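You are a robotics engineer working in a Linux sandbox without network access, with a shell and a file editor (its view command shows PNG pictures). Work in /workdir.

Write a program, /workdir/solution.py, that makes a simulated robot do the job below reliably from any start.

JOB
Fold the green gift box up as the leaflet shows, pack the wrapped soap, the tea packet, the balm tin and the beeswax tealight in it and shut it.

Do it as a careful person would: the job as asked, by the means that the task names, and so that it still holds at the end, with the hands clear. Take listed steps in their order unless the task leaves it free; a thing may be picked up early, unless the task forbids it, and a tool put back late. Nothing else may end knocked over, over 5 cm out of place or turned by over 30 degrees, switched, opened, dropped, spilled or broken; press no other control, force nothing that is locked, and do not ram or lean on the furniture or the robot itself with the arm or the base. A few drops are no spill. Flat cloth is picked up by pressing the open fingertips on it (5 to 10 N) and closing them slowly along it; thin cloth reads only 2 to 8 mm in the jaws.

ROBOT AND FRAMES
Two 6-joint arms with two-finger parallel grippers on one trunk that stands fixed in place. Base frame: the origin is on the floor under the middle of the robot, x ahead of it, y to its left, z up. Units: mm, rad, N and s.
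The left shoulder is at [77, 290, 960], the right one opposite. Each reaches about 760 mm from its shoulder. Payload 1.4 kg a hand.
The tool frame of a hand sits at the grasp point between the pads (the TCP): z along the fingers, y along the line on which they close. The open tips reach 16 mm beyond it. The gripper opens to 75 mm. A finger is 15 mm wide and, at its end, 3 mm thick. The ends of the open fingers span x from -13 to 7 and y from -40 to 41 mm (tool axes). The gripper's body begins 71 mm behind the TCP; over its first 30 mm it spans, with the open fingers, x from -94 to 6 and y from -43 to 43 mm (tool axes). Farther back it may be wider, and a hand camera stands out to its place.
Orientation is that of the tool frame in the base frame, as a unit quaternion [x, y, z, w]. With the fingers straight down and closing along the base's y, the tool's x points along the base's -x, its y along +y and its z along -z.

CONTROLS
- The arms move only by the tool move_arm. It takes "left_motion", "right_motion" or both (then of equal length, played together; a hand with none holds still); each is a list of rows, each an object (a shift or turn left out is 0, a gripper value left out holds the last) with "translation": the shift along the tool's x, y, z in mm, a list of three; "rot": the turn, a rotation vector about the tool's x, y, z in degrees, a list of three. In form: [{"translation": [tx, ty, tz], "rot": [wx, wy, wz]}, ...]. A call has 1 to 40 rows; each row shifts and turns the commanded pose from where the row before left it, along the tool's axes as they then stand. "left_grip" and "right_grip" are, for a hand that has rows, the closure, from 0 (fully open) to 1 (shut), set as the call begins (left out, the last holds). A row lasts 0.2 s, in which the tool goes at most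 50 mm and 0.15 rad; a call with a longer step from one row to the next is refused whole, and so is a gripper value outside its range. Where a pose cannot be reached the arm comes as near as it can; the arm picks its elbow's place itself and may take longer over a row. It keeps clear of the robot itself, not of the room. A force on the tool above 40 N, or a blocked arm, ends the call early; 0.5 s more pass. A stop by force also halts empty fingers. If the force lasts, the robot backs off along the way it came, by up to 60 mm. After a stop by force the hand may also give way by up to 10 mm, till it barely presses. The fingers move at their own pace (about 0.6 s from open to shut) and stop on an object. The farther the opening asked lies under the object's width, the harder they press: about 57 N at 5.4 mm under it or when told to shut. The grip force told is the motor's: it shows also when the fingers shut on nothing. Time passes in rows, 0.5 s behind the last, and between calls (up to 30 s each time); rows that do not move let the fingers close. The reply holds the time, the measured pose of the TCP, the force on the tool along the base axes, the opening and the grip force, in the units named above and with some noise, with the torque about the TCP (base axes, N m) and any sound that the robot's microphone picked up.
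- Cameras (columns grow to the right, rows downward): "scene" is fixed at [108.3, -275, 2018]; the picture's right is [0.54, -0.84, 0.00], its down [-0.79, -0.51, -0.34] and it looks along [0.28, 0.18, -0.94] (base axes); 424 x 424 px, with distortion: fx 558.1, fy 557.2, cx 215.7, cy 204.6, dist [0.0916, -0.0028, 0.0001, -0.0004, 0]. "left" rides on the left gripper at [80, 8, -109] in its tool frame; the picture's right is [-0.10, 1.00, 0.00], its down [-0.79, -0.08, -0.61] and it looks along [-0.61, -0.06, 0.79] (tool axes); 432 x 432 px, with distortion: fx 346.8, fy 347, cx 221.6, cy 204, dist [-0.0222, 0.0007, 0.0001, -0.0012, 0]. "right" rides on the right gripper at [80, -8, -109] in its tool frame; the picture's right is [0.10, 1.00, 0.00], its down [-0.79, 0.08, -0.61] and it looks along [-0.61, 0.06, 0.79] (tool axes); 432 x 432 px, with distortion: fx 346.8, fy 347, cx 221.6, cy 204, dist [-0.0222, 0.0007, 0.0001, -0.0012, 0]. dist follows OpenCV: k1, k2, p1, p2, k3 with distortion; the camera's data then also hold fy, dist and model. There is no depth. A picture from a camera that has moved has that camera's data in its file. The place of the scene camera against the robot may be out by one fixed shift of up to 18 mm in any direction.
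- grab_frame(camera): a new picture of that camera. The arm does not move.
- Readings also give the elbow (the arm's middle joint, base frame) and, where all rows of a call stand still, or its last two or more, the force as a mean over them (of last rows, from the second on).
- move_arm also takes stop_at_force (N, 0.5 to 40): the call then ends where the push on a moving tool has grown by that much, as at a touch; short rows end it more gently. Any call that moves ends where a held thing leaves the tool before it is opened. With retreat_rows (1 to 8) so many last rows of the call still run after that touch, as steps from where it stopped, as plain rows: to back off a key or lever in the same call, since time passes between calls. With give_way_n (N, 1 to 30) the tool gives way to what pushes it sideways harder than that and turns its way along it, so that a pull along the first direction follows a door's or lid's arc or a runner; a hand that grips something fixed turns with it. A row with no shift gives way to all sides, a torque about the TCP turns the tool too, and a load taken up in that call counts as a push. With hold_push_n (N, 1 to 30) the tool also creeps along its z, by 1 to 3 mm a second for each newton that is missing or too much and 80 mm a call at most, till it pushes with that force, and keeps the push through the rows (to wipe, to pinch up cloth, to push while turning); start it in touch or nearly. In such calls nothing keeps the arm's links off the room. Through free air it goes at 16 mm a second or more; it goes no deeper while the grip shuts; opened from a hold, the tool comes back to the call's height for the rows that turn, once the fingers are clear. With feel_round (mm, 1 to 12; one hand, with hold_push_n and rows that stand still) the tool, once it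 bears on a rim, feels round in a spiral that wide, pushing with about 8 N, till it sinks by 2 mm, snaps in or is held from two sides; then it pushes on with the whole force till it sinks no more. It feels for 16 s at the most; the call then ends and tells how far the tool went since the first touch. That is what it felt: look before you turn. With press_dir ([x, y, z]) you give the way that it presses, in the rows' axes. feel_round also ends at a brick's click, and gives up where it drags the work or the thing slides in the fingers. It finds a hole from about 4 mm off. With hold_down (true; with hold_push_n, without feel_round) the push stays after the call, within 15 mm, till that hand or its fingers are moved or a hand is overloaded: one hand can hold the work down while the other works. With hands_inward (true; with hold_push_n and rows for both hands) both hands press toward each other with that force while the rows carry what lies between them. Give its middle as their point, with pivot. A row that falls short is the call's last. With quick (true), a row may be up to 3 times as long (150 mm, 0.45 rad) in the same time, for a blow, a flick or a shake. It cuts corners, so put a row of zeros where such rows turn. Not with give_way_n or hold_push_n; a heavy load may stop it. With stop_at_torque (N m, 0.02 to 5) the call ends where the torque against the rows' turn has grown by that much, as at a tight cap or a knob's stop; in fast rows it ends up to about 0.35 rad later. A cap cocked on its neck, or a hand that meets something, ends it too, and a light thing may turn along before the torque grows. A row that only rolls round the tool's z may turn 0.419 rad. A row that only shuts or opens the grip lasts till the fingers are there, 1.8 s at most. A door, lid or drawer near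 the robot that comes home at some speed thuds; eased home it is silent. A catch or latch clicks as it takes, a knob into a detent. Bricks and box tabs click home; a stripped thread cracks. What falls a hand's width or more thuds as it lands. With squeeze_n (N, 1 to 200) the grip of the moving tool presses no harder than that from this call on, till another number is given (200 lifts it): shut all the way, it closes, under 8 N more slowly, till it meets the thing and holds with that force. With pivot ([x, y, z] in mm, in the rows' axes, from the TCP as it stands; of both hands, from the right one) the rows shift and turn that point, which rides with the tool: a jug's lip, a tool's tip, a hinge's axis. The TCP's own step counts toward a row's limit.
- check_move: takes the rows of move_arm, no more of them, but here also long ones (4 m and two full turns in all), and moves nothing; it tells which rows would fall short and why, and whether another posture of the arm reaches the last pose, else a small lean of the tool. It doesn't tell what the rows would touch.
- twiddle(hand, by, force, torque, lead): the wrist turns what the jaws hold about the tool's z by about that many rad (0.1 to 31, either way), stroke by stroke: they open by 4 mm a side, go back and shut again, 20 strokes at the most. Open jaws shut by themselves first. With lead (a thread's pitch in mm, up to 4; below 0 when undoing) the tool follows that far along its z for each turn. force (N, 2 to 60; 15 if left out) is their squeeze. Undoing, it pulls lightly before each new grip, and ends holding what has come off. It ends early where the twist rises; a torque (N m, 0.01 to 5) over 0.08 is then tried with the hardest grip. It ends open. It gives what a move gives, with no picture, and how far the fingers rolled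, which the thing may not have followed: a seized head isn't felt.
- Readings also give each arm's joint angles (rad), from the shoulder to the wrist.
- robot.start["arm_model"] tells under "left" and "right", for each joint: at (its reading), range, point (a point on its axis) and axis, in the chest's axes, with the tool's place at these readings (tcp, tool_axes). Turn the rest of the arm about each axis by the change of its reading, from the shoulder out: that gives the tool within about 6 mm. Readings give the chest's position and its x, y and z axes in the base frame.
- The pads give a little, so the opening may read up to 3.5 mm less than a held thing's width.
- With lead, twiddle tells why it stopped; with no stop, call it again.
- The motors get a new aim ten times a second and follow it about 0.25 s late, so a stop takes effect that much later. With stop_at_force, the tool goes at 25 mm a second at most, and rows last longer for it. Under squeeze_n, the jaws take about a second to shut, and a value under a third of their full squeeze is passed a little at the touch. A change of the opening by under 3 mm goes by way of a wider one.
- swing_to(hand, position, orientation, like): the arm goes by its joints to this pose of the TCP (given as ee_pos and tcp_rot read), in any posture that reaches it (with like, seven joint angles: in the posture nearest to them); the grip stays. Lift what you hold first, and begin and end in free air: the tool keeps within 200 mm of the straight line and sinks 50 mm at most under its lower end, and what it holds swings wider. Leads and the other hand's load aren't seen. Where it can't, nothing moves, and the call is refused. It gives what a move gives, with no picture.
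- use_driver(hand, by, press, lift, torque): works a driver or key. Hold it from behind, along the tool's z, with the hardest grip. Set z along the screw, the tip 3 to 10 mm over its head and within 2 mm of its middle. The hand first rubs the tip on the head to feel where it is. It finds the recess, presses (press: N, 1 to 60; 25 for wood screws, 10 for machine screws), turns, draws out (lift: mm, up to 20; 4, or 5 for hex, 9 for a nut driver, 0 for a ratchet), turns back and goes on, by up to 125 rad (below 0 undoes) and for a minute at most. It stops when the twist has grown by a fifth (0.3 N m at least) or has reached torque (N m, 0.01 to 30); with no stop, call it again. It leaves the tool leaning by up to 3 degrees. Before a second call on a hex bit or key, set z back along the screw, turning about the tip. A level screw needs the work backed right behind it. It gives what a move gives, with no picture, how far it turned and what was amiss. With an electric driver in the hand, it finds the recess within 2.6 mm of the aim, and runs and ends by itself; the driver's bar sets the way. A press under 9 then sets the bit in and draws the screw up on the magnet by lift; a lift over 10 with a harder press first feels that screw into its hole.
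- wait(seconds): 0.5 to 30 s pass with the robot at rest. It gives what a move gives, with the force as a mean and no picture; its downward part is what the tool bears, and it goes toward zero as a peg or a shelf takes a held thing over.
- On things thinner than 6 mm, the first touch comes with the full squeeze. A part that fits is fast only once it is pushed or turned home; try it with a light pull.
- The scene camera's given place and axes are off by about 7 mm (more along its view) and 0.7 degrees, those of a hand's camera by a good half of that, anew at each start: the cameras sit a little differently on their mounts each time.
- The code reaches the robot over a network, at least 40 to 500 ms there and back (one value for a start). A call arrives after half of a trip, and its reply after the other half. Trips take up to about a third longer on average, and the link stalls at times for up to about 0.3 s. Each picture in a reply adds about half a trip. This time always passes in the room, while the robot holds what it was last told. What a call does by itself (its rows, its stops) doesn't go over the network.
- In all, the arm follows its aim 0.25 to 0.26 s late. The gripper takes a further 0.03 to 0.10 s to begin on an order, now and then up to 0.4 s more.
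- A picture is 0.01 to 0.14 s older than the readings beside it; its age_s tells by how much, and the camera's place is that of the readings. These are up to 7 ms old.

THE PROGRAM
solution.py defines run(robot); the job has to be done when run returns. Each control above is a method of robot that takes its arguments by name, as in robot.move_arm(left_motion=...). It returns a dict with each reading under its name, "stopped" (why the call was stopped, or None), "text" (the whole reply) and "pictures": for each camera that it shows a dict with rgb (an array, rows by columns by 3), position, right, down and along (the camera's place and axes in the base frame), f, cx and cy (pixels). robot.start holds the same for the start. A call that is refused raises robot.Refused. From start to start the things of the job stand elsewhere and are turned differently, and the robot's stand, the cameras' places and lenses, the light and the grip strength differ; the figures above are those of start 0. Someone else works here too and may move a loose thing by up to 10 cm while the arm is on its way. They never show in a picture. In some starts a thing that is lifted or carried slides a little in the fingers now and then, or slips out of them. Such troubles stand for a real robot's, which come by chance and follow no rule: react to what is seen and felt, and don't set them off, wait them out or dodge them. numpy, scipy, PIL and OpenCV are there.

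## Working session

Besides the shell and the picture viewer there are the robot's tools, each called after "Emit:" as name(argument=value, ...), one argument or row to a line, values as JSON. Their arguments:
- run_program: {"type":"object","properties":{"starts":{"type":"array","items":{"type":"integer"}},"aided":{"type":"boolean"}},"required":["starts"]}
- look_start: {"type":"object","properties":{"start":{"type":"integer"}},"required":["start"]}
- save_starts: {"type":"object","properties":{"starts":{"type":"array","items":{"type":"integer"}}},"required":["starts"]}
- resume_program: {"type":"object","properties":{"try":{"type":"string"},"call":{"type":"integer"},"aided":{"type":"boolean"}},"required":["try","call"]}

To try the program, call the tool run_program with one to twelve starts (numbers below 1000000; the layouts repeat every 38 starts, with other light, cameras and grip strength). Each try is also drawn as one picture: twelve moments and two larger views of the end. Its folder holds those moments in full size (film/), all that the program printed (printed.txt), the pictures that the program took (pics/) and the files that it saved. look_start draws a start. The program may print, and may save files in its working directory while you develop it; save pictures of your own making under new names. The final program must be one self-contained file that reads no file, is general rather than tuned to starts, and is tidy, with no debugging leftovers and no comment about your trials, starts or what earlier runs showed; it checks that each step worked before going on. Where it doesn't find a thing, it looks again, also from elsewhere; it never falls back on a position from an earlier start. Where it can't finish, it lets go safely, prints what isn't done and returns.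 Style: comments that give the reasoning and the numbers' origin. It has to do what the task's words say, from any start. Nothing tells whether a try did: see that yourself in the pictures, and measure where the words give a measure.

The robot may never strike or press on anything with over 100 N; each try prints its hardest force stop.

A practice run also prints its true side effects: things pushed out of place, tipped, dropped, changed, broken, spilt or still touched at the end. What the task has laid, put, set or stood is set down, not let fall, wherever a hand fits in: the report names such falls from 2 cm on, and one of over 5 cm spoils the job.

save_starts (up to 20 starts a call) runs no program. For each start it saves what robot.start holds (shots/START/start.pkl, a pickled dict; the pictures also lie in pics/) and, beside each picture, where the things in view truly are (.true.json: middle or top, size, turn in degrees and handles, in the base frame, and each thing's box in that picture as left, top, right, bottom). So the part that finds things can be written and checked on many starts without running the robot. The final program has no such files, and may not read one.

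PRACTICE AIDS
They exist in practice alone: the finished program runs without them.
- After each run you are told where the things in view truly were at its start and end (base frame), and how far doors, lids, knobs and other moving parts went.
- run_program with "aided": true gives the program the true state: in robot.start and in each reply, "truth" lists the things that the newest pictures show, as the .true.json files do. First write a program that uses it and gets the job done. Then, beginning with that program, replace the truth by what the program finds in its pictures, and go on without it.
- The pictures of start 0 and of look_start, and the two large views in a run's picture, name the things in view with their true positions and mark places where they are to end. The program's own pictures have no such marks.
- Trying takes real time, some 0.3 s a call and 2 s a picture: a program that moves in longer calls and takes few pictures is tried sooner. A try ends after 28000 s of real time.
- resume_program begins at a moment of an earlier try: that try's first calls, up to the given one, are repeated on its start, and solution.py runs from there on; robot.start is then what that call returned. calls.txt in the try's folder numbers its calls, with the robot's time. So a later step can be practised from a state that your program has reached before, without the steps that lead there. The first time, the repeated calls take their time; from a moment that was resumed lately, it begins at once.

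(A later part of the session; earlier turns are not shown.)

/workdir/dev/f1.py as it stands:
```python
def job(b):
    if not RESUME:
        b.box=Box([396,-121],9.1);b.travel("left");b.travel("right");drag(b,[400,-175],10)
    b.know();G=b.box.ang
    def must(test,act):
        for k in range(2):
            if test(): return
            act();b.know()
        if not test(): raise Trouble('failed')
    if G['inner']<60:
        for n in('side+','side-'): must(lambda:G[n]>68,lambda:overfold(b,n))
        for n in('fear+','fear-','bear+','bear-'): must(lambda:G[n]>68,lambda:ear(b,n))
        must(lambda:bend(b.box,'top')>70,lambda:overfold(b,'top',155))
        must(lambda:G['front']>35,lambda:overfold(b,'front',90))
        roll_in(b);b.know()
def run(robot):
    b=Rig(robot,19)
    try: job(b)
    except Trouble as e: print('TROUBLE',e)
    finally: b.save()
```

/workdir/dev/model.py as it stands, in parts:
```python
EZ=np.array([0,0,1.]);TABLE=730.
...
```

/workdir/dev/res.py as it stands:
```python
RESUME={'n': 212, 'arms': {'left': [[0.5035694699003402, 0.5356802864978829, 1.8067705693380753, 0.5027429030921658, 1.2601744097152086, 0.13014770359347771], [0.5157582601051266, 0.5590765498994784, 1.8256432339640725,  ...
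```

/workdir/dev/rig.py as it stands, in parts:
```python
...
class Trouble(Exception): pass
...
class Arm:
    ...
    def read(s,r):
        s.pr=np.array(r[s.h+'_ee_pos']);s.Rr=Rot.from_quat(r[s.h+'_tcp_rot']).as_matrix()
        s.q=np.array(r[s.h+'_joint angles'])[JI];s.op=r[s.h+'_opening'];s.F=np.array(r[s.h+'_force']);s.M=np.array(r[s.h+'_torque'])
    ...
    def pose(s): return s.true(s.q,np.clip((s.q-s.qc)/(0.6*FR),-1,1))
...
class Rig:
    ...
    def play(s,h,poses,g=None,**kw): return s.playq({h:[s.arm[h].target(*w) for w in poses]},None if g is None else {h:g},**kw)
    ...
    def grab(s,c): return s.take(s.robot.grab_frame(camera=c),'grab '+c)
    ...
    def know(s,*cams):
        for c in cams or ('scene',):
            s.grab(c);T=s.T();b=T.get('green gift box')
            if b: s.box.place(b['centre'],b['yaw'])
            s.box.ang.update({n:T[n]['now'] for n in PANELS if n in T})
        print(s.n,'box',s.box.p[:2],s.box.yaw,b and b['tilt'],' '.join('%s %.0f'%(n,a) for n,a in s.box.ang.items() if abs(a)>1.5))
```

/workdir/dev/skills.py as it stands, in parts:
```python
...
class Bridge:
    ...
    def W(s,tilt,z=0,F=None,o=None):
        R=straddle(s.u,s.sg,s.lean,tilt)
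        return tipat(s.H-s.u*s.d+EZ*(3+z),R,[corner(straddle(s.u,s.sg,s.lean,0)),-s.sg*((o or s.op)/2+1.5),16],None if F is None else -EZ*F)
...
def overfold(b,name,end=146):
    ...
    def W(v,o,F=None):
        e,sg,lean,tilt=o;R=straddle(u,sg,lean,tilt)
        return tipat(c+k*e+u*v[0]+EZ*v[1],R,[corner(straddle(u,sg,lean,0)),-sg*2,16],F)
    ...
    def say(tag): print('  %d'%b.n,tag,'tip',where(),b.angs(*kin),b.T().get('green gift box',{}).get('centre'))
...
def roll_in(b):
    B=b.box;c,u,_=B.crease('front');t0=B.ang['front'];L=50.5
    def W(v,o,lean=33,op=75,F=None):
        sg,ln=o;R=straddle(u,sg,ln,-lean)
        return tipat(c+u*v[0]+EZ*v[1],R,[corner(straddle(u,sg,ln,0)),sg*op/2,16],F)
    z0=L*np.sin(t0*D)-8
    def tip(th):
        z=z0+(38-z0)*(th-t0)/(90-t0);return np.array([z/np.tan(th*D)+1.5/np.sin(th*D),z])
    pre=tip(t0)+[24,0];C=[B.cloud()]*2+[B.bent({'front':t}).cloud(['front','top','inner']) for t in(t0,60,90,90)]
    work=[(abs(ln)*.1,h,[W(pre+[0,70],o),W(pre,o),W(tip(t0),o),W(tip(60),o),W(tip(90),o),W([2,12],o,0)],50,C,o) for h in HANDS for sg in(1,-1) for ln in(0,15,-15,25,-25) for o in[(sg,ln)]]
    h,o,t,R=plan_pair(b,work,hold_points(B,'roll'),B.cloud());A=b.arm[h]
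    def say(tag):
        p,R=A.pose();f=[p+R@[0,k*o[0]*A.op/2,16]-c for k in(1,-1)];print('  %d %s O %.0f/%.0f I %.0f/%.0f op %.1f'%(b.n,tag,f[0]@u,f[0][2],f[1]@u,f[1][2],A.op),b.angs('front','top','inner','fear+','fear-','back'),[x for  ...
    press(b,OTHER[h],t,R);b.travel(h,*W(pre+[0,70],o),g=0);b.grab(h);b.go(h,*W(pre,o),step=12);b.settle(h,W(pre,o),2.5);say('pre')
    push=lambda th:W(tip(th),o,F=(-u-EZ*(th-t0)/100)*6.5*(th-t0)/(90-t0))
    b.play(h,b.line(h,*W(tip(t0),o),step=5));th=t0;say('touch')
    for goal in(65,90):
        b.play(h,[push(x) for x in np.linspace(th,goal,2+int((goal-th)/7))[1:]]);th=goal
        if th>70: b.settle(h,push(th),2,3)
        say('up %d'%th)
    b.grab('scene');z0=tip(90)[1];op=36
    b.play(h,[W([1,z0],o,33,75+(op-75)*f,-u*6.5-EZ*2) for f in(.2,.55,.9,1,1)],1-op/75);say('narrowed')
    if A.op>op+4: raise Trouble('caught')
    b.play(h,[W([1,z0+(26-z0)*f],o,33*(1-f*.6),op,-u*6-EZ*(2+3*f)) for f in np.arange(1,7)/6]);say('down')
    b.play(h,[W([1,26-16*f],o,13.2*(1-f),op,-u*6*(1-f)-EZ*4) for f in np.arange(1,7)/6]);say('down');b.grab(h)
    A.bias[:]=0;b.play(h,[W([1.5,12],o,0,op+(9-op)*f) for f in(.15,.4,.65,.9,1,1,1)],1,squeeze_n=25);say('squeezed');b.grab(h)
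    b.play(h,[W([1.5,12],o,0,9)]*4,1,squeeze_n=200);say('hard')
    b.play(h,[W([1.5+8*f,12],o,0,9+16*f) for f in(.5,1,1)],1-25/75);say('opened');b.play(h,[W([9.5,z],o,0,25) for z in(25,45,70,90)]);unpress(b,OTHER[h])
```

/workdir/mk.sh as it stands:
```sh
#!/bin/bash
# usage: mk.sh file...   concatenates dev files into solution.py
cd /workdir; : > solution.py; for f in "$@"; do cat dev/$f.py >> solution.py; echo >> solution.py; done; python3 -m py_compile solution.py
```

```bash
cd /workdir; ls runs/033_start19 runs/033_start19/pics runs/033_start19/film; cat runs/033_start19/printed.txt; cat mont.py; cat res.py; cat /tmp/fake.py
```

```text
runs/033_start19:
calls.txt
film
film.png
log.pkl
pics
printed.txt
solution.py

runs/033_start19/film:
00_425s.png
01_428s.png
02_452s.png
03_452s.png
04_476s.png
05_484s.png
06_509s.png
07_532s.png
08_557s.png
09_557s.png
10_572s.png
11_573s.png

runs/033_start19/pics:
255_scene.json
255_scene.png
261_right.json
261_right.png
287_scene.json
287_scene.png
292_right.json
292_right.png
312_scene.json
312_scene.png
317_right.json
317_right.png
324_scene.json
324_scene.png
328_right.json
328_right.png
330_right.json
330_right.png
335_scene.json
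335_scene.png
213 box [ 398. -169.] 8.0 0 side+ 76 fear+ 85 bear+ 86 side- 87 fear- 85 bear- 77
pair right [14.9 24.6 71.8] (0, -1, 30, -10) [ 0. 95.  3.] pitch 10
  hold 19 [ 0.4  1.1 15.6]
  224 edge tip [56.  -7.7] front -0.0 top -0.0 inner -0.0 [398.0, -169.0, 731.0]
  225 lift tip [28.3 41.2] front -0.0 top 49.3 inner 15.0 [399.0, -168.0, 731.0]
  227 back tip [68.   1.8] front 0.1 top 22.2 inner 1.0 [399.0, -168.0, 731.0]
  228 touch tip [56.6 -3. ] front 0.1 top 22.2 inner 1.0 [399.0, -168.0, 731.0]
  229 aim [43.4 24.1] tip [35.5 23. ] front 1.5 top 44.1 inner 8.7 [399.0, -168.0, 731.0]
  230 aim [24.4 38.7] tip [14.7 36.5] front 6.0 top 62.0 inner 11.7 [399.0, -168.0, 731.0]
  232 aim [-5.8 43.9] tip [-9.7 39.8] front 9.6 top 95.6 inner 9.3 [399.0, -168.0, 731.0]
  234 aim [-27.   35.1] tip [-31.2  28.3] front 3.4 top 132.1 inner 8.6 [399.0, -168.0, 731.0]
  240 aim [-39.3  20.5] tip [-41.8  19.9] front 0.1 top 150.4 inner 5.9 [399.0, -168.0, 731.0]
243 box [ 399. -168.] 8.0 0 top 88 side+ 74 fear+ 85 bear+ 86 side- 84 fear- 85 bear- 77
pair right [15.6 12.3 13.5] (0, -1, 0, -20) [ 0. 20.  3.] pitch 25
  hold 15 [ 0.6 -0.4 10.4]
  251 edge tip [52.1  0.4] front -0.0 top 88.1 inner 1.5 [399.0, -168.0, 731.0]
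  252 lift tip [41.4 25.8] front 31.1 top 88.1 inner 1.5 [398.0, -166.0, 731.0]
  256 back tip [62.1  1.9] front 12.0 top 88.1 inner 1.4 [398.0, -166.0, 731.0]
  257 touch tip [47.4 -0.5] front 11.8 top 88.1 inner 1.4 [398.0, -166.0, 731.0]
  258 aim [39.7 22.1] tip [38.9 18.2] front 35.4 top 88.1 inner 1.4 [398.0, -166.0, 731.0]
  259 aim [22.3 35.4] tip [14.4 37.3] front 72.6 top 80.9 inner 0.8 [398.0, -166.0, 731.0]
  264 aim [ 1.  40.1] tip [ 0.1 40.5] front 91.4 top 69.2 inner 0.2 [398.0, -166.0, 731.0]
267 box [ 398. -166.] 8.0 0 front 51 top 71 side+ 75 fear+ 85 bear+ 86 side- 84 fear- 85 bear- 77
pair right [10.  24.6 20.1] (-1, 25) [ -0. 110.   3.] pitch 10
  hold 19 [ 1.1 -1.6 18. ]
  275 pre O 53/31 I -10/72 op 75.1 front 51.1 top 70.9 inner 0.2 fear+ 85.0 fear- 84.7 back -0.1 []
  276 touch O 31/31 I -32/72 op 75.1 front 51.9 top 71.0 inner 0.2 fear+ 85.0 fear- 84.7 back -0.1 []
  277 up 65 O 18/34 I -45/75 op 75.1 front 68.3 top 71.0 inner 0.2 fear+ 85.0 fear- 85.9 back 0.5 []
  278 up 90 O 3/38 I -60/79 op 75.1 front 91.2 top 68.0 inner 0.2 fear+ 112.7 fear- 100.2 back 0.9 []
  280 narrowed O -4/40 I -34/60 op 36.4 front 91.0 top 78.7 inner 0.4 fear+ 116.5 fear- 104.1 back 1.2 []
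  281 down O -5/40 I -40/51 op 36.4 front 91.1 top 85.1 inner 9.5 fear+ 116.5 fear- 104.9 back -0.0 []
  282 down O -4/44 I -40/46 op 35.8 front 91.1 top 85.8 inner 11.3 fear+ 116.1 fear- 104.9 back -0.0 []
  284 squeezed O -5/47 I -35/50 op 29.8 front 90.9 top 85.9 inner 11.7 fear+ 114.9 fear- 101.8 back -0.0 []
286 STOPPED stopped in row 3 (right hand): the force on the tool passed its limit at 40 N (the readings are from after the stop); the commanded pose is now the measured one
  286 hard O 0/53 I -14/54 op 14.2 front 81.6 top 92.5 inner -0.5 fear+ 104.2 fear- 89.2 back -0.0 []
  287 opened O 6/47 I -18/48 op 24.6 front 84.2 top 96.9 inner 3.1 fear+ 106.8 fear- 89.7 back -0.0 []
290 box [ 400. -158.] 9.0 0 front 52 top 89 side+ 76 fear+ 85 bear+ 85 side- 87 fear- 85 bear- 77
import sys
from PIL import Image, ImageDraw
def mont(files,out,cols=3,scale=1.0,rot=0):
    ims=[]
    for f in files:
        im=Image.open(f).convert('RGB')
        if rot: im=im.rotate(rot)
        im=im.resize((int(im.width*scale),int(im.height*scale)),Image.LANCZOS)
        ImageDraw.Draw(im).text((3,3),'/'.join(f.split('/')[-1:]),fill=(255,255,0))
        ims.append(im)
    w=max(i.width for i in ims);h=max(i.height for i in ims)
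    W=Image.new('RGB',(w*min(cols,len(ims)),h*((len(ims)+cols-1)//cols)))
    for k,i in enumerate(ims): W.paste(i,((k%cols)*w,(k//cols)*h))
    W.save(out)
if __name__=='__main__':
    mont(sys.argv[4:],sys.argv[1],int(sys.argv[2]),float(sys.argv[3]))
import sys,pickle
if len(sys.argv)<2: open('/workdir/dev/res.py','w').write('RESUME=None\n');sys.exit()
exec(open('/workdir/dev/kin.py').read());import cv2;exec(open('/workdir/dev/model.py').read())
L=pickle.load(open(f'/workdir/runs/{sys.argv[1]}/log.pkl','rb'));n=int(sys.argv[2])
i=[k for k,l in enumerate(L) if l['n']==n][0];l=L[i];p,yaw,ang=l['box']
for m in L[i:i+2]:
    if m is l or m['tag'].startswith('grab'):
        for t in m['r'].get('truth',[]):
            k=t['name'].replace('green gift box ','')
            if k in TRUE: ang[TRUE[k]]=t['now']
            if t['name']=='green gift box': p,yaw=t['centre'],t['yaw']
open('/workdir/dev/res.py','w').write('RESUME=%r\n'%dict(n=n,arms=l['arms'],box=(p,float(yaw),{k:float(v) for k,v in ang.items()})))
pickle.dump(l['r'],open('/tmp/resume.pkl','wb'));print(l['tag'],p,yaw,{k:round(v) for k,v in ang.items() if abs(v)>2})
# dry run: checks reach and clearances only
import sys,pickle,glob,json,time
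import numpy as np
from scipy.spatial.transform import Rotation as Rot
src=open('/workdir/solution.py').read();G={};exec(src,G)
st=int(sys.argv[1]);d=pickle.load(open(f'/workdir/shots/{st}/start.pkl','rb'))
if G.get('RESUME'): d=pickle.load(open('/tmp/resume.pkl','rb'))
d['truth']=[];d['stopped']=None;d['text']=''
P={h:G['fk'](h,np.array(G['RESUME']['arms'][h][0]) if G.get('RESUME') else np.array(d[h+'_joint angles'])[G['JI']]) for h in('left','right')};N=[0];rig=[]
class R:
    start=d
    class Refused(Exception): pass
    def move_arm(s,**k):
        N[0]+=1;b=rig[0]
        for h in P:
            if h+'_grip' in k: d[h+'_opening']=max(75*(1-k[h+'_grip']),60 if k.get('squeeze_n',200)<30 else 0)
            if h+'_motion' in k:
                q=b.arm[h].qd;qq=np.zeros(7);qq[G['JI']]=q;d[h+'_joint angles']=qq.tolist();p,Rm=G['fk'](h,q);d[h+'_ee_pos']=p.tolist();d[h+'_tcp_rot']=Rot.from_matrix(Rm).as_quat().tolist()
                for r in k[h+'_motion']: assert np.linalg.norm(r['translation'])<=50 and np.linalg.norm(r['rot'])*G['D']<=0.15
        return d
    def grab_frame(s,**k): return d
    def wait(s,**k): return d
Rig=G['Rig'];i0=Rig.__init__
def init(s,*a,**k): i0(s,*a,**k);rig.append(s)
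Rig.__init__=init;Rig.save=lambda s:None;Rig.know=lambda *a:None;Rig.settle=lambda *a,**k:None
def after(f,fn):
    g=G[f]
    def w(b,n=None,*a,**k):
        r=g(b,n,*a,**k) if n else g(b,*a,**k);fn(b.box.ang,n);return r
    G[f]=w
r0=G['Bridge'].run
def br(s,*a,**k): r0(s,*a,**k);s.b.box.ang[s.name]=25;return True
G['Bridge'].run=br
after('overfold',lambda a,n:a.update({n:47 if n=='front' else 86,**({'fear'+n[-1]:-20,'bear'+n[-1]:-20} if n[0]=='s' else {})}));after('ear',lambda a,n:a.update({n:88}))
exec(open('/workdir/dev/fakex.py').read())
t=time.time();G['run'](R());print('calls',N[0],'cpu %.0f'%(time.time()-t))
```

```bash
cd /workdir; R=runs/033_start19/pics; python3 mont.py /tmp/m.png 3 1.3 $R/312_scene.png $R/317_right.png $R/324_scene.png $R/328_right.png $R/330_right.png $R/335_scene.png
```

```text
(no output)
```

View /tmp/m.png

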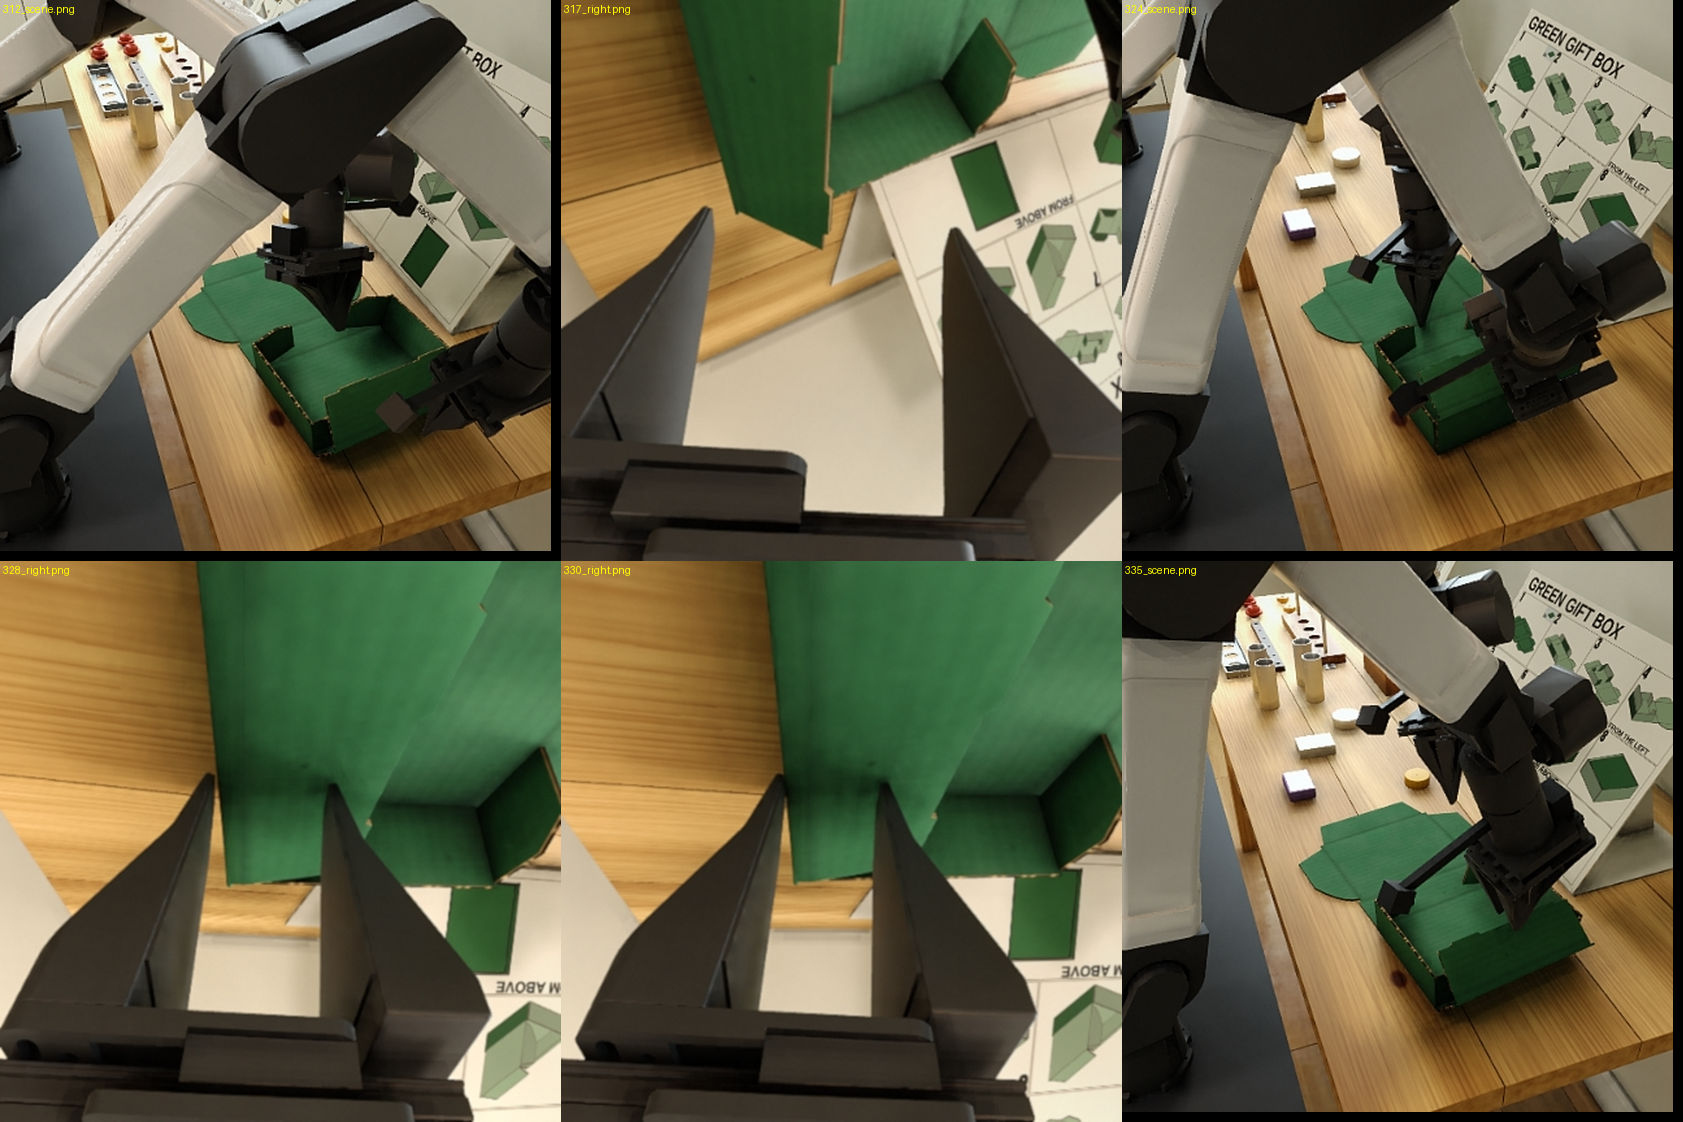

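View /workdir/runs/033_start19/film.png

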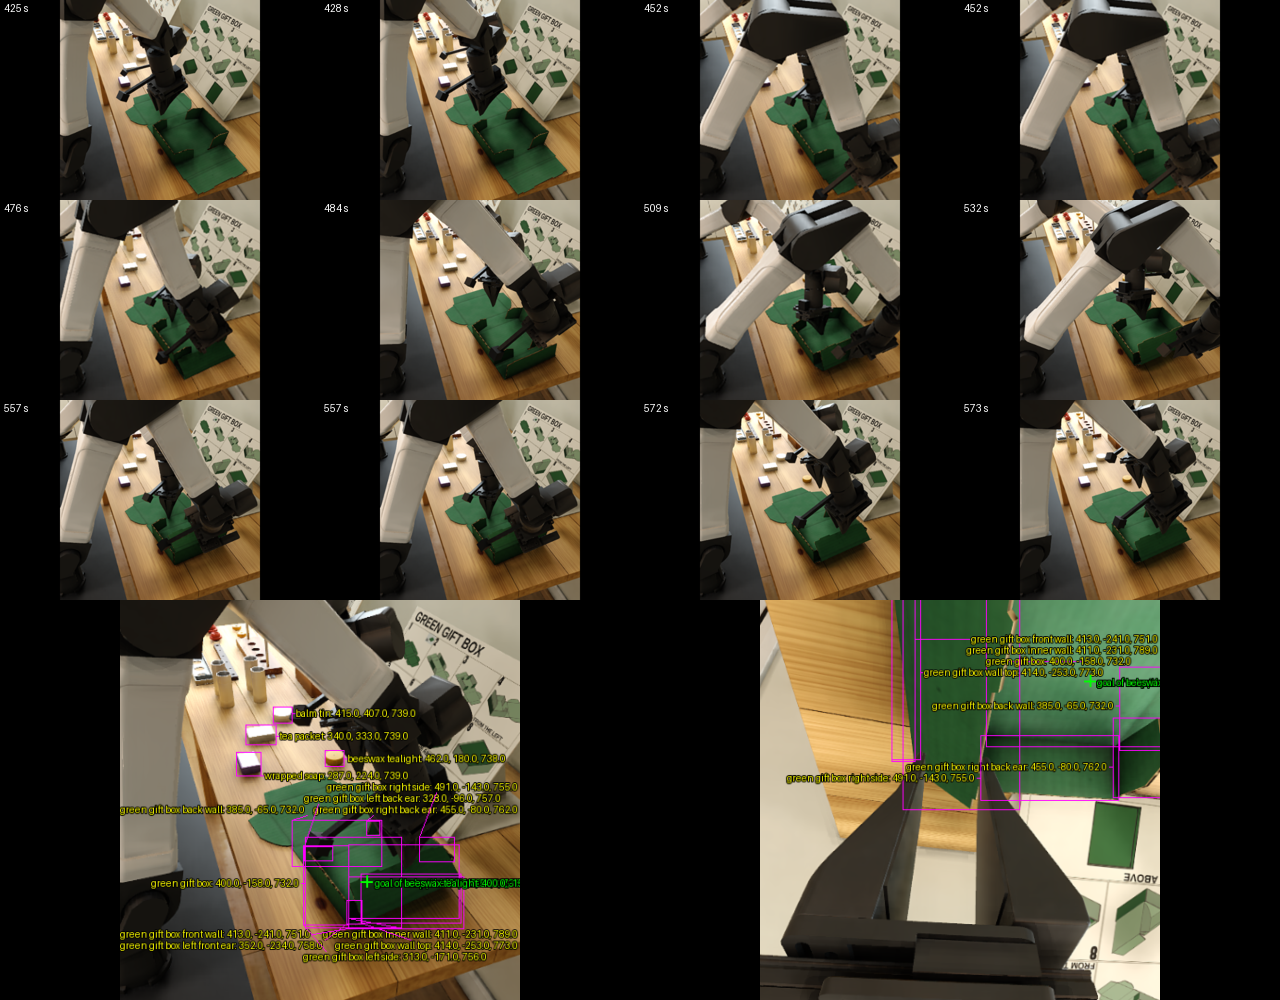

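```bash
cd /workdir; sed -n '210,216p;262,272p' runs/033_start19/calls.txt | cut -c1-200; cat /tmp/st.py; cat dev/fakex.py
```

```text
210 424.1 s move_arm
211 426.3 s move_arm
212 427.4 s move_arm
213 427.6 s grab_frame
214 433.6 s move_arm
215 436.8 s move_arm
216 439.1 s move_arm
262 524.8 s move_arm
263 525.9 s move_arm
264 527.1 s move_arm
265 529.7 s move_arm
266 531.9 s move_arm
267 532.1 s grab_frame
268 540.8 s move_arm
269 543.2 s move_arm
270 545.0 s move_arm
271 547.2 s move_arm
272 547.5 s grab_frame
exec(open('/workdir/dev/off.py').read())
L=pickle.load(open(f'runs/{sys.argv[1]}/log.pkl','rb'));h=sys.argv[2]
for l in L:
    r=l['r']
    if 'left_ee_pos' not in r or not int(sys.argv[3])<=l['n']<=int(sys.argv[4]): continue
    q=np.array(r[h+'_joint angles'])[JI];p,R=fk(h,q);pc,Rc=fk(h,l['qc'][h]);b=[t for t in r['truth'] if t['name']=='green gift box']
    print(l['n'],'%.0f %.2f'%(np.linalg.norm(p-pc),np.linalg.norm(logR(R.T@Rc))),l['pose'][h][0],r[h+'_force'],r[h+'_opening'],r[h+'_grip_force'],np.round(1000*(l['qc'][h]-q)).astype(int),b and b[0]['centre'][:2],(r['stopped'] or '')[:60])
```

```bash
cd /workdir; python3 - <<'E'
s=open('dev/skills.py').read()
a=s.index("    b.play(h,[W([1,z0+(26-z0)*f]");b=s.index("    A.bias[:]=0;b.play(h,[W([1.5,12],o,0,op+")
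s=s[:a]+'''    def low():
        p,R=A.pose();return (p+R@[0,-o[0]*A.op/2,16]-c)[2]
    A.bias[:]=0;N=3;ln=33;z=low()
    for k in range(14):
        N=min(N+2.5,22);ln=max(0,ln-8);za=max(12,min(z0,z-12-op*np.sin(ln*D)))
        b.play(h,[W([1,za],o,ln,op,-u*3-EZ*N)]*3);zn=low();say('down N %.0f'%N)
        if zn<z-4: N-=2.5
        z=zn
        if z<17: break
    else: raise Trouble('stuck')
    b.grab(h)
'''+s[b:]
open('dev/skills.py','w').write(s)
E
python3 res.py 033_start19 266; ./mk.sh kin cam cal0 res model rig skills f1; python3 /tmp/fake.py 19 | tail -20
```

```text
move [398.0, -166.0, 731.0] 8.0 {'front': 51, 'top': 71, 'side+': 75, 'fear+': 85, 'bear+': 86, 'side-': 84, 'fear-': 85, 'bear-': 77}
pair right [10.  24.6 20.1] (-1, 25) [ -0. 110.   3.] pitch 10
  hold 19 [-0.5 -0.7 -2. ]
  272 pre O 52/34 I -11/74 op 75.0  []
  273 touch O 30/33 I -33/74 op 75.0  []
  274 up 65 O 20/35 I -43/76 op 75.0  []
  275 up 90 O 5/40 I -58/80 op 75.0  []
  277 narrowed O 4/40 I -26/60 op 36.0  []
  278 down N 6 O 4/35 I -29/50 op 36.0  []
  279 down N 6 O 4/29 I -31/40 op 36.0  []
  280 down N 6 O 3/25 I -32/31 op 36.0  []
  281 down N 6 O 3/21 I -33/21 op 36.0  []
  282 down N 6 O 3/15 I -33/15 op 36.0  []
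  284 squeezed O 26/14 I -34/14 op 60.0  []
  286 hard O -4/14 I -4/14 op 0.0  []
  287 opened O 8/14 I -17/14 op 25.0  []
calls 19 cpu 2
```

Emit:
resume_program(
  try="033_start19",
  call=266,
  aided=true,
)

```text
start 19: the program ran to its end; ended at 590 s after 38 calls; force stops 1, the hardest at 40 N; side effects: none; picture: runs/034_start19/film.png
truly, at the start (base frame, mm): green gift box middle [396.0, -121.0, 731.0], turned 9.0 degrees; wrapped soap middle [287.0, 224.0, 739.0], turned -91.0 degrees; green gift box inside top [395.0, -120.0, 733.0], turned 9.0 degrees; tea packet middle [340.0, 333.0, 739.0], turned -2.0 degrees; balm tin middle [415.0, 407.0, 739.0], turned -110.0 degrees; beeswax tealight middle [462.0, 180.0, 738.0], turned -125.0 degrees; green gift box left back ear middle [272.0, -47.0, 731.0], turned to 0.0 degrees (shut 90.0, open 0.0); green gift box left lid wing middle [268.0, 46.0, 731.0], turned to 0.0 degrees (shut 90.0, open 0.0); green gift box lid flap middle [354.0, 142.0, 731.0], turned to 0.0 degrees (shut 90.0, open 0.0); green gift box back wall middle [381.0, -29.0, 731.0], turned to -0.0 degrees (shut 90.0, open 0.0); green gift box lid middle [367.0, 59.0, 731.0], turned to -0.0 degrees (shut 90.0, open 0.0); green gift box left side middle [286.0, -139.0, 731.0], turned to 0.0 degrees (shut 90.0, open 0.0); green gift box right lid wing middle [466.0, 77.0, 731.0], turned to 0.0 degrees (shut 90.0, open 0.0); green gift box left front ear middle [301.0, -232.0, 731.0], turned to -0.0 degrees (shut 90.0, open 0.0); green gift box right back ear middle [491.0, -12.0, 731.0], turned to 0.0 degrees (shut 90.0, open 0.0); mould tube middle [302.0, 520.0, 772.0], turned -90.0 degrees
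truly, at the end (base frame, mm): green gift box middle [404.0, -165.0, 732.0], turned 9.0 degrees; wrapped soap middle [287.0, 224.0, 739.0], turned -91.0 degrees; green gift box inside top [404.0, -163.0, 733.0], turned 9.0 degrees; tea packet middle [340.0, 333.0, 739.0], turned -2.0 degrees; balm tin middle [415.0, 407.0, 739.0], turned -110.0 degrees; beeswax tealight middle [462.0, 180.0, 738.0], turned -125.0 degrees; green gift box wall top middle [415.0, -230.0, 781.0], turned to 84.7 degrees (shut 90.0, open 0.0); green gift box inner wall middle [414.0, -226.0, 757.0], turned to 94.4 degrees (shut 90.0, open 0.0); green gift box front wall middle [415.0, -233.0, 756.0], turned to 89.4 degrees (shut 90.0, open 0.0); green gift box right front ear middle [472.0, -220.0, 757.0], turned to 89.6 degrees (shut 90.0, open 0.0); green gift box left side middle [319.0, -178.0, 756.0], turned to 90.3 degrees (shut 90.0, open 0.0); green gift box right back ear middle [452.0, -88.0, 757.0], turned to 85.1 degrees (shut 90.0, open 0.0); green gift box right side middle [490.0, -151.0, 756.0], turned to 88.9 degrees (shut 90.0, open 0.0); green gift box left back ear middle [334.0, -103.0, 756.0], turned to 76.9 degrees (shut 90.0, open 0.0); green gift box back wall middle [389.0, -72.0, 732.0], turned to -0.4 degrees (shut 90.0, open 0.0); green gift box lid middle [375.0, 15.0, 731.0], turned to 0.3 degrees (shut 90.0, open 0.0)
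truly, parts that move: green gift box left back ear turns from 90 (shut) to 0 (open) degrees: 0 at the start, 0 to 77.4 on the way, 76.9 at the end; green gift box left lid wing turns from 90 (shut) to 0 (open) degrees: 0 at the start, 0 to 0.2 on the way, 0.2 at the end; green gift box lid flap turns from 90 (shut) to 0 (open) degrees: 0 at the start, 0 to 0.2 on the way, 0.2 at the end; green gift box back wall turns from 90 (shut) to 0 (open) degrees: -0 at the start, -4 to 1.9 on the way, -0.4 at the end; green gift box lid turns from 90 (shut) to 0 (open) degrees: -0 at the start, -0.1 to 5.2 on the way, 0.3 at the end; green gift box left side turns from 90 (shut) to 0 (open) degrees: 0 at the start, 0 to 90.5 on the way, 90.3 at the end; green gift box right lid wing turns from 90 (shut) to 0 (open) degrees: 0 at the start, 0 to 0.3 on the way, 0.3 at the end; green gift box left front ear turns from 90 (shut) to 0 (open) degrees: -0 at the start, -0 to 103.6 on the way, 89.6 at the end
O 54/32 I -10/73 op 75.2 front 51.1 top 71.0 inner 0.2 fear+ 85.0 fear- 84.7 back -0.1 []
  276 touch O 29/30 I -34/71 op 75.2 front 52.3 top 71.0 inner 0.2 fear+ 85.0 fear- 84.6 back -0.1 []
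  277 up 65 O 17/33 I -46/74 op 75.2 front 69.3 top 71.1 inner 0.2 fear+ 85.0 fear- 86.0 back 0.4 []
  281 up 90 O 2/40 I -61/81 op 75.2 front 91.2 top 67.5 inner 0.2 fear+ 112.4 fear- 100.5 back 1.9 []
  283 narrowed O -0/44 I -30/64 op 36.4 front 91.1 top 68.2 inner 5.1 fear+ 111.2 fear- 100.1 back 1.3 []
  284 down N 6 O 1/42 I -31/58 op 36.0 front 90.9 top 73.5 inner 9.5 fear+ 113.1 fear- 100.1 back -0.0 []
  285 down N 6 O 0/38 I -34/49 op 35.9 front 90.8 top 88.9 inner 7.5 fear+ 112.7 fear- 99.5 back -0.0 []
  286 down N 6 O -0/43 I -36/50 op 36.1 front 90.8 top 89.2 inner 7.5 fear+ 112.5 fear- 99.4 back -0.0 []
  287 down N 8 O -1/48 I -36/49 op 35.8 front 90.8 top 89.2 inner 7.6 fear+ 112.2 fear- 99.4 back -0.0 []
  288 down N 10 O -1/49 I -37/49 op 35.7 front 90.8 top 89.3 inner 7.7 fear+ 111.9 fear- 99.4 back -0.0 []
  289 down N 13 O -1/49 I -37/49 op 35.7 front 90.8 top 89.4 inner 7.7 fear+ 111.5 fear- 99.4 back -0.0 []
  290 down N 16 O -1/48 I -37/48 op 35.7 front 90.8 top 89.4 inner 8.0 fear+ 111.1 fear- 99.4 back -0.0 []
  291 down N 18 O -2/44 I -37/45 op 35.7 front 90.9 top 88.5 inner 10.1 fear+ 110.6 fear- 99.6 back -0.0 []
  292 down N 20 O -1/42 I -37/43 op 35.6 front 90.9 top 86.7 inner 13.6 fear+ 109.8 fear- 100.1 back 0.0 []
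  293 down N 22 O -1/41 I -37/42 op 35.5 front 90.9 top 84.7 inner 17.6 fear+ 108.7 fear- 100.5 back -0.0 []
  294 down N 22 O -0/40 I -36/40 op 35.5 front 90.9 top 82.3 inner 22.7 fear+ 107.4 fear- 100.6 back -0.0 []
  295 down N 22 O -1/37 I -36/38 op 35.9 front 90.9 top 79.1 inner 30.5 fear+ 105.5 fear- 100.3 back -0.0 []
296 STOPPED stopped in row 3 (right hand): the force on the tool passed its limit at 40 N (the readings are from after the stop); the commanded pose is now the measured one
  296 down N 22 O -1/1 I -37/2 op 36.3 front 90.4 top 98.4 inner 46.9 fear+ 91.2 fear- 90.9 back -0.0 []
  298 squeezed O 4/8 I -21/8 op 25.2 front 88.7 top 96.4 inner 62.9 fear+ 89.5 fear- 89.6 back 1.1 []
  300 hard O 2/10 I -7/10 op 8.8 front 89.7 top 75.8 inner 104.6 fear+ 89.6 fear- 89.6 back -4.0 []
  301 opened O 10/10 I -15/10 op 25.0 front 89.4 top 84.7 inner 94.4 fear+ 89.6 fear- 89.6 back -0.4 ['heard: click, click']
304 box [ 404. -165.] 9.0 0 front 89 top 85 inner 94 side+ 89 fear+ 90 bear+ 85 side- 90 fear- 85 bear- 77
```

```bash
cd /workdir; tail -4 runs/034_start19/calls.txt; python3 - <<'E'
s=open('dev/f1.py').read()
s=s.replace("        roll_in(b);b.know()\n","        roll_in(b);b.know()\n    for n in('wing+','wing-'): must(lambda:G[n]>75,lambda:overfold(b,n,158))\n    must(lambda:G['flap']>80,lambda:overfold(b,'flap',172))\n")
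open('dev/f1.py','w').write(s)
E
python3 res.py 034_start19 303; ./mk.sh kin cam cal0 res model rig skills f1; python3 /tmp/fake.py 19 | grep -v "^  [0-9]"
```

```text
301 586.0 s move_arm
302 587.5 s move_arm
303 589.7 s move_arm
304 590.0 s grab_frame
move [404.0, -165.0, 732.0] 9.0 {'front': 89, 'top': 85, 'inner': 94, 'side+': 89, 'fear+': 90, 'bear+': 85, 'side-': 90, 'fear-': 90, 'bear-': 77}
pair left [26.1  8.4  7.5] (0, 1, -30, -3) [ 0. 95.  3.] pitch 10
  hold 20 [-1.1 -0.2 -2.2]
pair left [ 5.2  2.9 -6.3] (0, -1, 30, 6) [ 40. 140.   3.] pitch 18
  hold 20 [-1.1 -0.2 -2.2]
pair left [17.6  8.4 10.8] (0, 1, 0, -3) [ 0. 95.  3.] pitch 10
  hold 20 [-1.1 -0.2 -2.2]
calls 51 cpu 33
```

Emit:
resume_program(
  try="034_start19",
  call=303,
  aided=true,
)

```text
start 19: the program ran to its end; ended at 765 s after 88 calls; force stops 1, the hardest at 40 N; side effects: none; picture: runs/035_start19/film.png
truly, at the start (base frame, mm): green gift box middle [396.0, -121.0, 731.0], turned 9.0 degrees; wrapped soap middle [287.0, 224.0, 739.0], turned -91.0 degrees; green gift box inside top [395.0, -120.0, 733.0], turned 9.0 degrees; tea packet middle [340.0, 333.0, 739.0], turned -2.0 degrees; balm tin middle [415.0, 407.0, 739.0], turned -110.0 degrees; beeswax tealight middle [462.0, 180.0, 738.0], turned -125.0 degrees; green gift box left back ear middle [272.0, -47.0, 731.0], turned to 0.0 degrees (shut 90.0, open 0.0); green gift box left lid wing middle [268.0, 46.0, 731.0], turned to 0.0 degrees (shut 90.0, open 0.0); green gift box lid flap middle [354.0, 142.0, 731.0], turned to 0.0 degrees (shut 90.0, open 0.0); green gift box back wall middle [381.0, -29.0, 731.0], turned to -0.0 degrees (shut 90.0, open 0.0); green gift box lid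 middle [367.0, 59.0, 731.0], turned to -0.0 degrees (shut 90.0, open 0.0); green gift box left side middle [286.0, -139.0, 731.0], turned to 0.0 degrees (shut 90.0, open 0.0); green gift box right lid wing middle [466.0, 77.0, 731.0], turned to 0.0 degrees (shut 90.0, open 0.0); green gift box left front ear middle [301.0, -232.0, 731.0], turned to -0.0 degrees (shut 90.0, open 0.0); green gift box right back ear middle [491.0, -12.0, 731.0], turned to 0.0 degrees (shut 90.0, open 0.0); mould tube middle [302.0, 520.0, 772.0], turned -90.0 degrees
truly, at the end (base frame, mm): green gift box middle [409.0, -154.0, 732.0], turned 19.0 degrees; wrapped soap middle [287.0, 224.0, 739.0], turned -91.0 degrees; green gift box inside top [408.0, -152.0, 733.0], turned 19.0 degrees; tea packet middle [340.0, 333.0, 739.0], turned -2.0 degrees; balm tin middle [415.0, 407.0, 739.0], turned -110.0 degrees; beeswax tealight middle [462.0, 180.0, 738.0], turned -125.0 degrees; green gift box left back ear middle [329.0, -105.0, 756.0], turned to 76.8 degrees (shut 90.0, open 0.0); green gift box back wall middle [378.0, -65.0, 732.0], turned to -0.1 degrees (shut 90.0, open 0.0); green gift box lid middle [349.0, 18.0, 731.0], turned to 0.1 degrees (shut 90.0, open 0.0); green gift box left lid wing middle [254.0, -12.0, 732.0], turned to 0.3 degrees (shut 90.0, open 0.0); green gift box right back ear middle [443.0, -70.0, 757.0], turned to 85.0 degrees (shut 90.0, open 0.0); green gift box right lid wing middle [443.0, 54.0, 732.0], turned to 1.2 degrees (shut 90.0, open 0.0); green gift box left side middle [327.0, -182.0, 756.0], turned to 90.2 degrees (shut 90.0, open 0.0); green gift box lid flap middle [322.0, 98.0, 732.0], turned to 0.1 degrees (shut 90.0, open 0.0);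 box leaflet middle [639.0, 79.0, 863.0], turned -89.0 degrees; green gift box right side middle [491.0, -126.0, 756.0], turned to 88.9 degrees (shut 90.0, open 0.0)
truly, parts that move: green gift box left back ear turns from 90 (shut) to 0 (open) degrees: 0 at the start, 0 to 77.3 on the way, 76.8 at the end; green gift box left lid wing turns from 90 (shut) to 0 (open) degrees: 0 at the start, 0 to 0.3 on the way, 0.3 at the end; green gift box lid flap turns from 90 (shut) to 0 (open) degrees: 0 at the start, 0 to 0.1 on the way, 0.1 at the end; green gift box back wall turns from 90 (shut) to 0 (open) degrees: -0 at the start, -4 to 1.9 on the way, -0.1 at the end; green gift box lid turns from 90 (shut) to 0 (open) degrees: -0 at the start, -0.1 to 6.1 on the way, 0.1 at the end; green gift box left side turns from 90 (shut) to 0 (open) degrees: 0 at the start, 0 to 90.5 on the way, 90.2 at the end; green gift box right lid wing turns from 90 (shut) to 0 (open) degrees: 0 at the start, 0 to 6.7 on the way, 1.2 at the end; green gift box left front ear turns from 90 (shut) to 0 (open) degrees: -0 at the start, -0 to 100.6 on the way, 89.6 at the end
304 box [ 404. -165.] 9.0 0 front 89 top 85 inner 94 side+ 89 fear+ 90 bear+ 85 side- 90 fear- 90 bear- 77
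pair left [26.1  8.4  7.5] (0, 1, -30, -3) [ 0. 95.  3.] pitch 10
  hold 20 [ 2.1 -0.8 17.1]
  315 edge tip [45.4  1.8] wing+ 0.3 [404.0, -164.0, 731.0]
  316 lift tip [32.3 14.5] wing+ 6.7 [405.0, -162.0, 731.0]
  320 back tip [56.7  2.7] wing+ 0.4 [405.0, -162.0, 731.0]
  321 edge tip [49.3  1.5] wing+ 0.4 [405.0, -162.0, 731.0]
  322 lift tip [27.6  9.3] wing+ 4.6 [407.0, -159.0, 731.0]
  326 back tip [55.6  2.2] wing+ 0.8 [407.0, -159.0, 731.0]
  327 edge tip [52.4  2.3] wing+ 0.8 [407.0, -159.0, 731.0]
  328 lift tip [ 8.1 14. ] wing+ 0.1 [407.0, -159.0, 731.0]
  332 back tip [58.1  3. ] wing+ 0.1 [407.0, -159.0, 731.0]
  333 touch tip [33.2  2.1] wing+ 0.1 [407.0, -159.0, 731.0]
  334 aim [33.2 18.5] tip [19.8  8.2] wing+ 4.6 [408.0, -156.0, 731.0]
  335 aim [18.7 29.6] tip [-14.1  12.6] wing+ 0.4 [409.0, -155.0, 731.0]
  337 aim [-4.  30.7] tip [-9.2 33.8] wing+ 0.4 [409.0, -155.0, 731.0]
  339 aim [-18.9  24.6] tip [-27.2  24.7] wing+ 0.4 [409.0, -155.0, 731.0]
  345 aim [-28.2  12.9] tip [-29.2  11.6] wing+ 0.4 [409.0, -155.0, 731.0]
348 box [ 409. -155.] 18.0 0 front 89 top 85 inner 94 side+ 89 fear+ 90 bear+ 85 side- 90 fear- 90 bear- 77
pair left [14.3 24.4 15.1] (0, 1, -30, -20) [-40. 140.   3.] pitch 10
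  hold 20 [ 2.   1.2 15. ]
  358 edge tip [39.3  2.8] wing+ 0.4 [409.0, -155.0, 732.0]
  359 lift tip [-16.7  14.5] wing+ 1.2 [409.0, -155.0, 732.0]
  363 back tip [54.8  3.2] wing+ 1.2 [409.0, -155.0, 732.0]
  364 edge tip [38.4  2. ] wing+ 0.8 [409.0, -155.0, 732.0]
  365 lift tip [-8.1 19.3] wing+ 0.8 [409.0, -154.0, 732.0]
  369 back tip [50.6  2.8] wing+ 0.8 [409.0, -154.0, 732.0]
  370 edge tip [37.3  2.7] wing+ 0.6 [409.0, -154.0, 732.0]
  371 lift tip [-22.  16.] wing+ 0.9 [409.0, -154.0, 732.0]
  375 back tip [55.2  2.6] wing+ 0.9 [409.0, -154.0, 732.0]
  376 touch tip [36.2  3.4] wing+ 0.7 [409.0, -154.0, 732.0]
  377 aim [33.2 18.5] tip [-3.5 16.7] wing+ 1.2 [409.0, -154.0, 732.0]
  378 aim [18.7 29.6] tip [-5.3 28.1] wing+ 1.2 [409.0, -154.0, 732.0]
  380 aim [-4.  30.7] tip [-8.3 36.6] wing+ 1.2 [409.0, -154.0, 732.0]
  382 aim [-18.9  24.6] tip [-19.   41.4] wing+ 1.2 [409.0, -154.0, 732.0]
  388 aim [-28.2  12.9] tip [-20.8  27.2] wing+ 1.2 [409.0, -154.0, 732.0]
391 box [ 409. -154.] 19.0 0 front 89 top 85 inner 94 side+ 89 fear+ 90 bear+ 85 side- 90 fear- 90 bear- 77
TROUBLE failed
```

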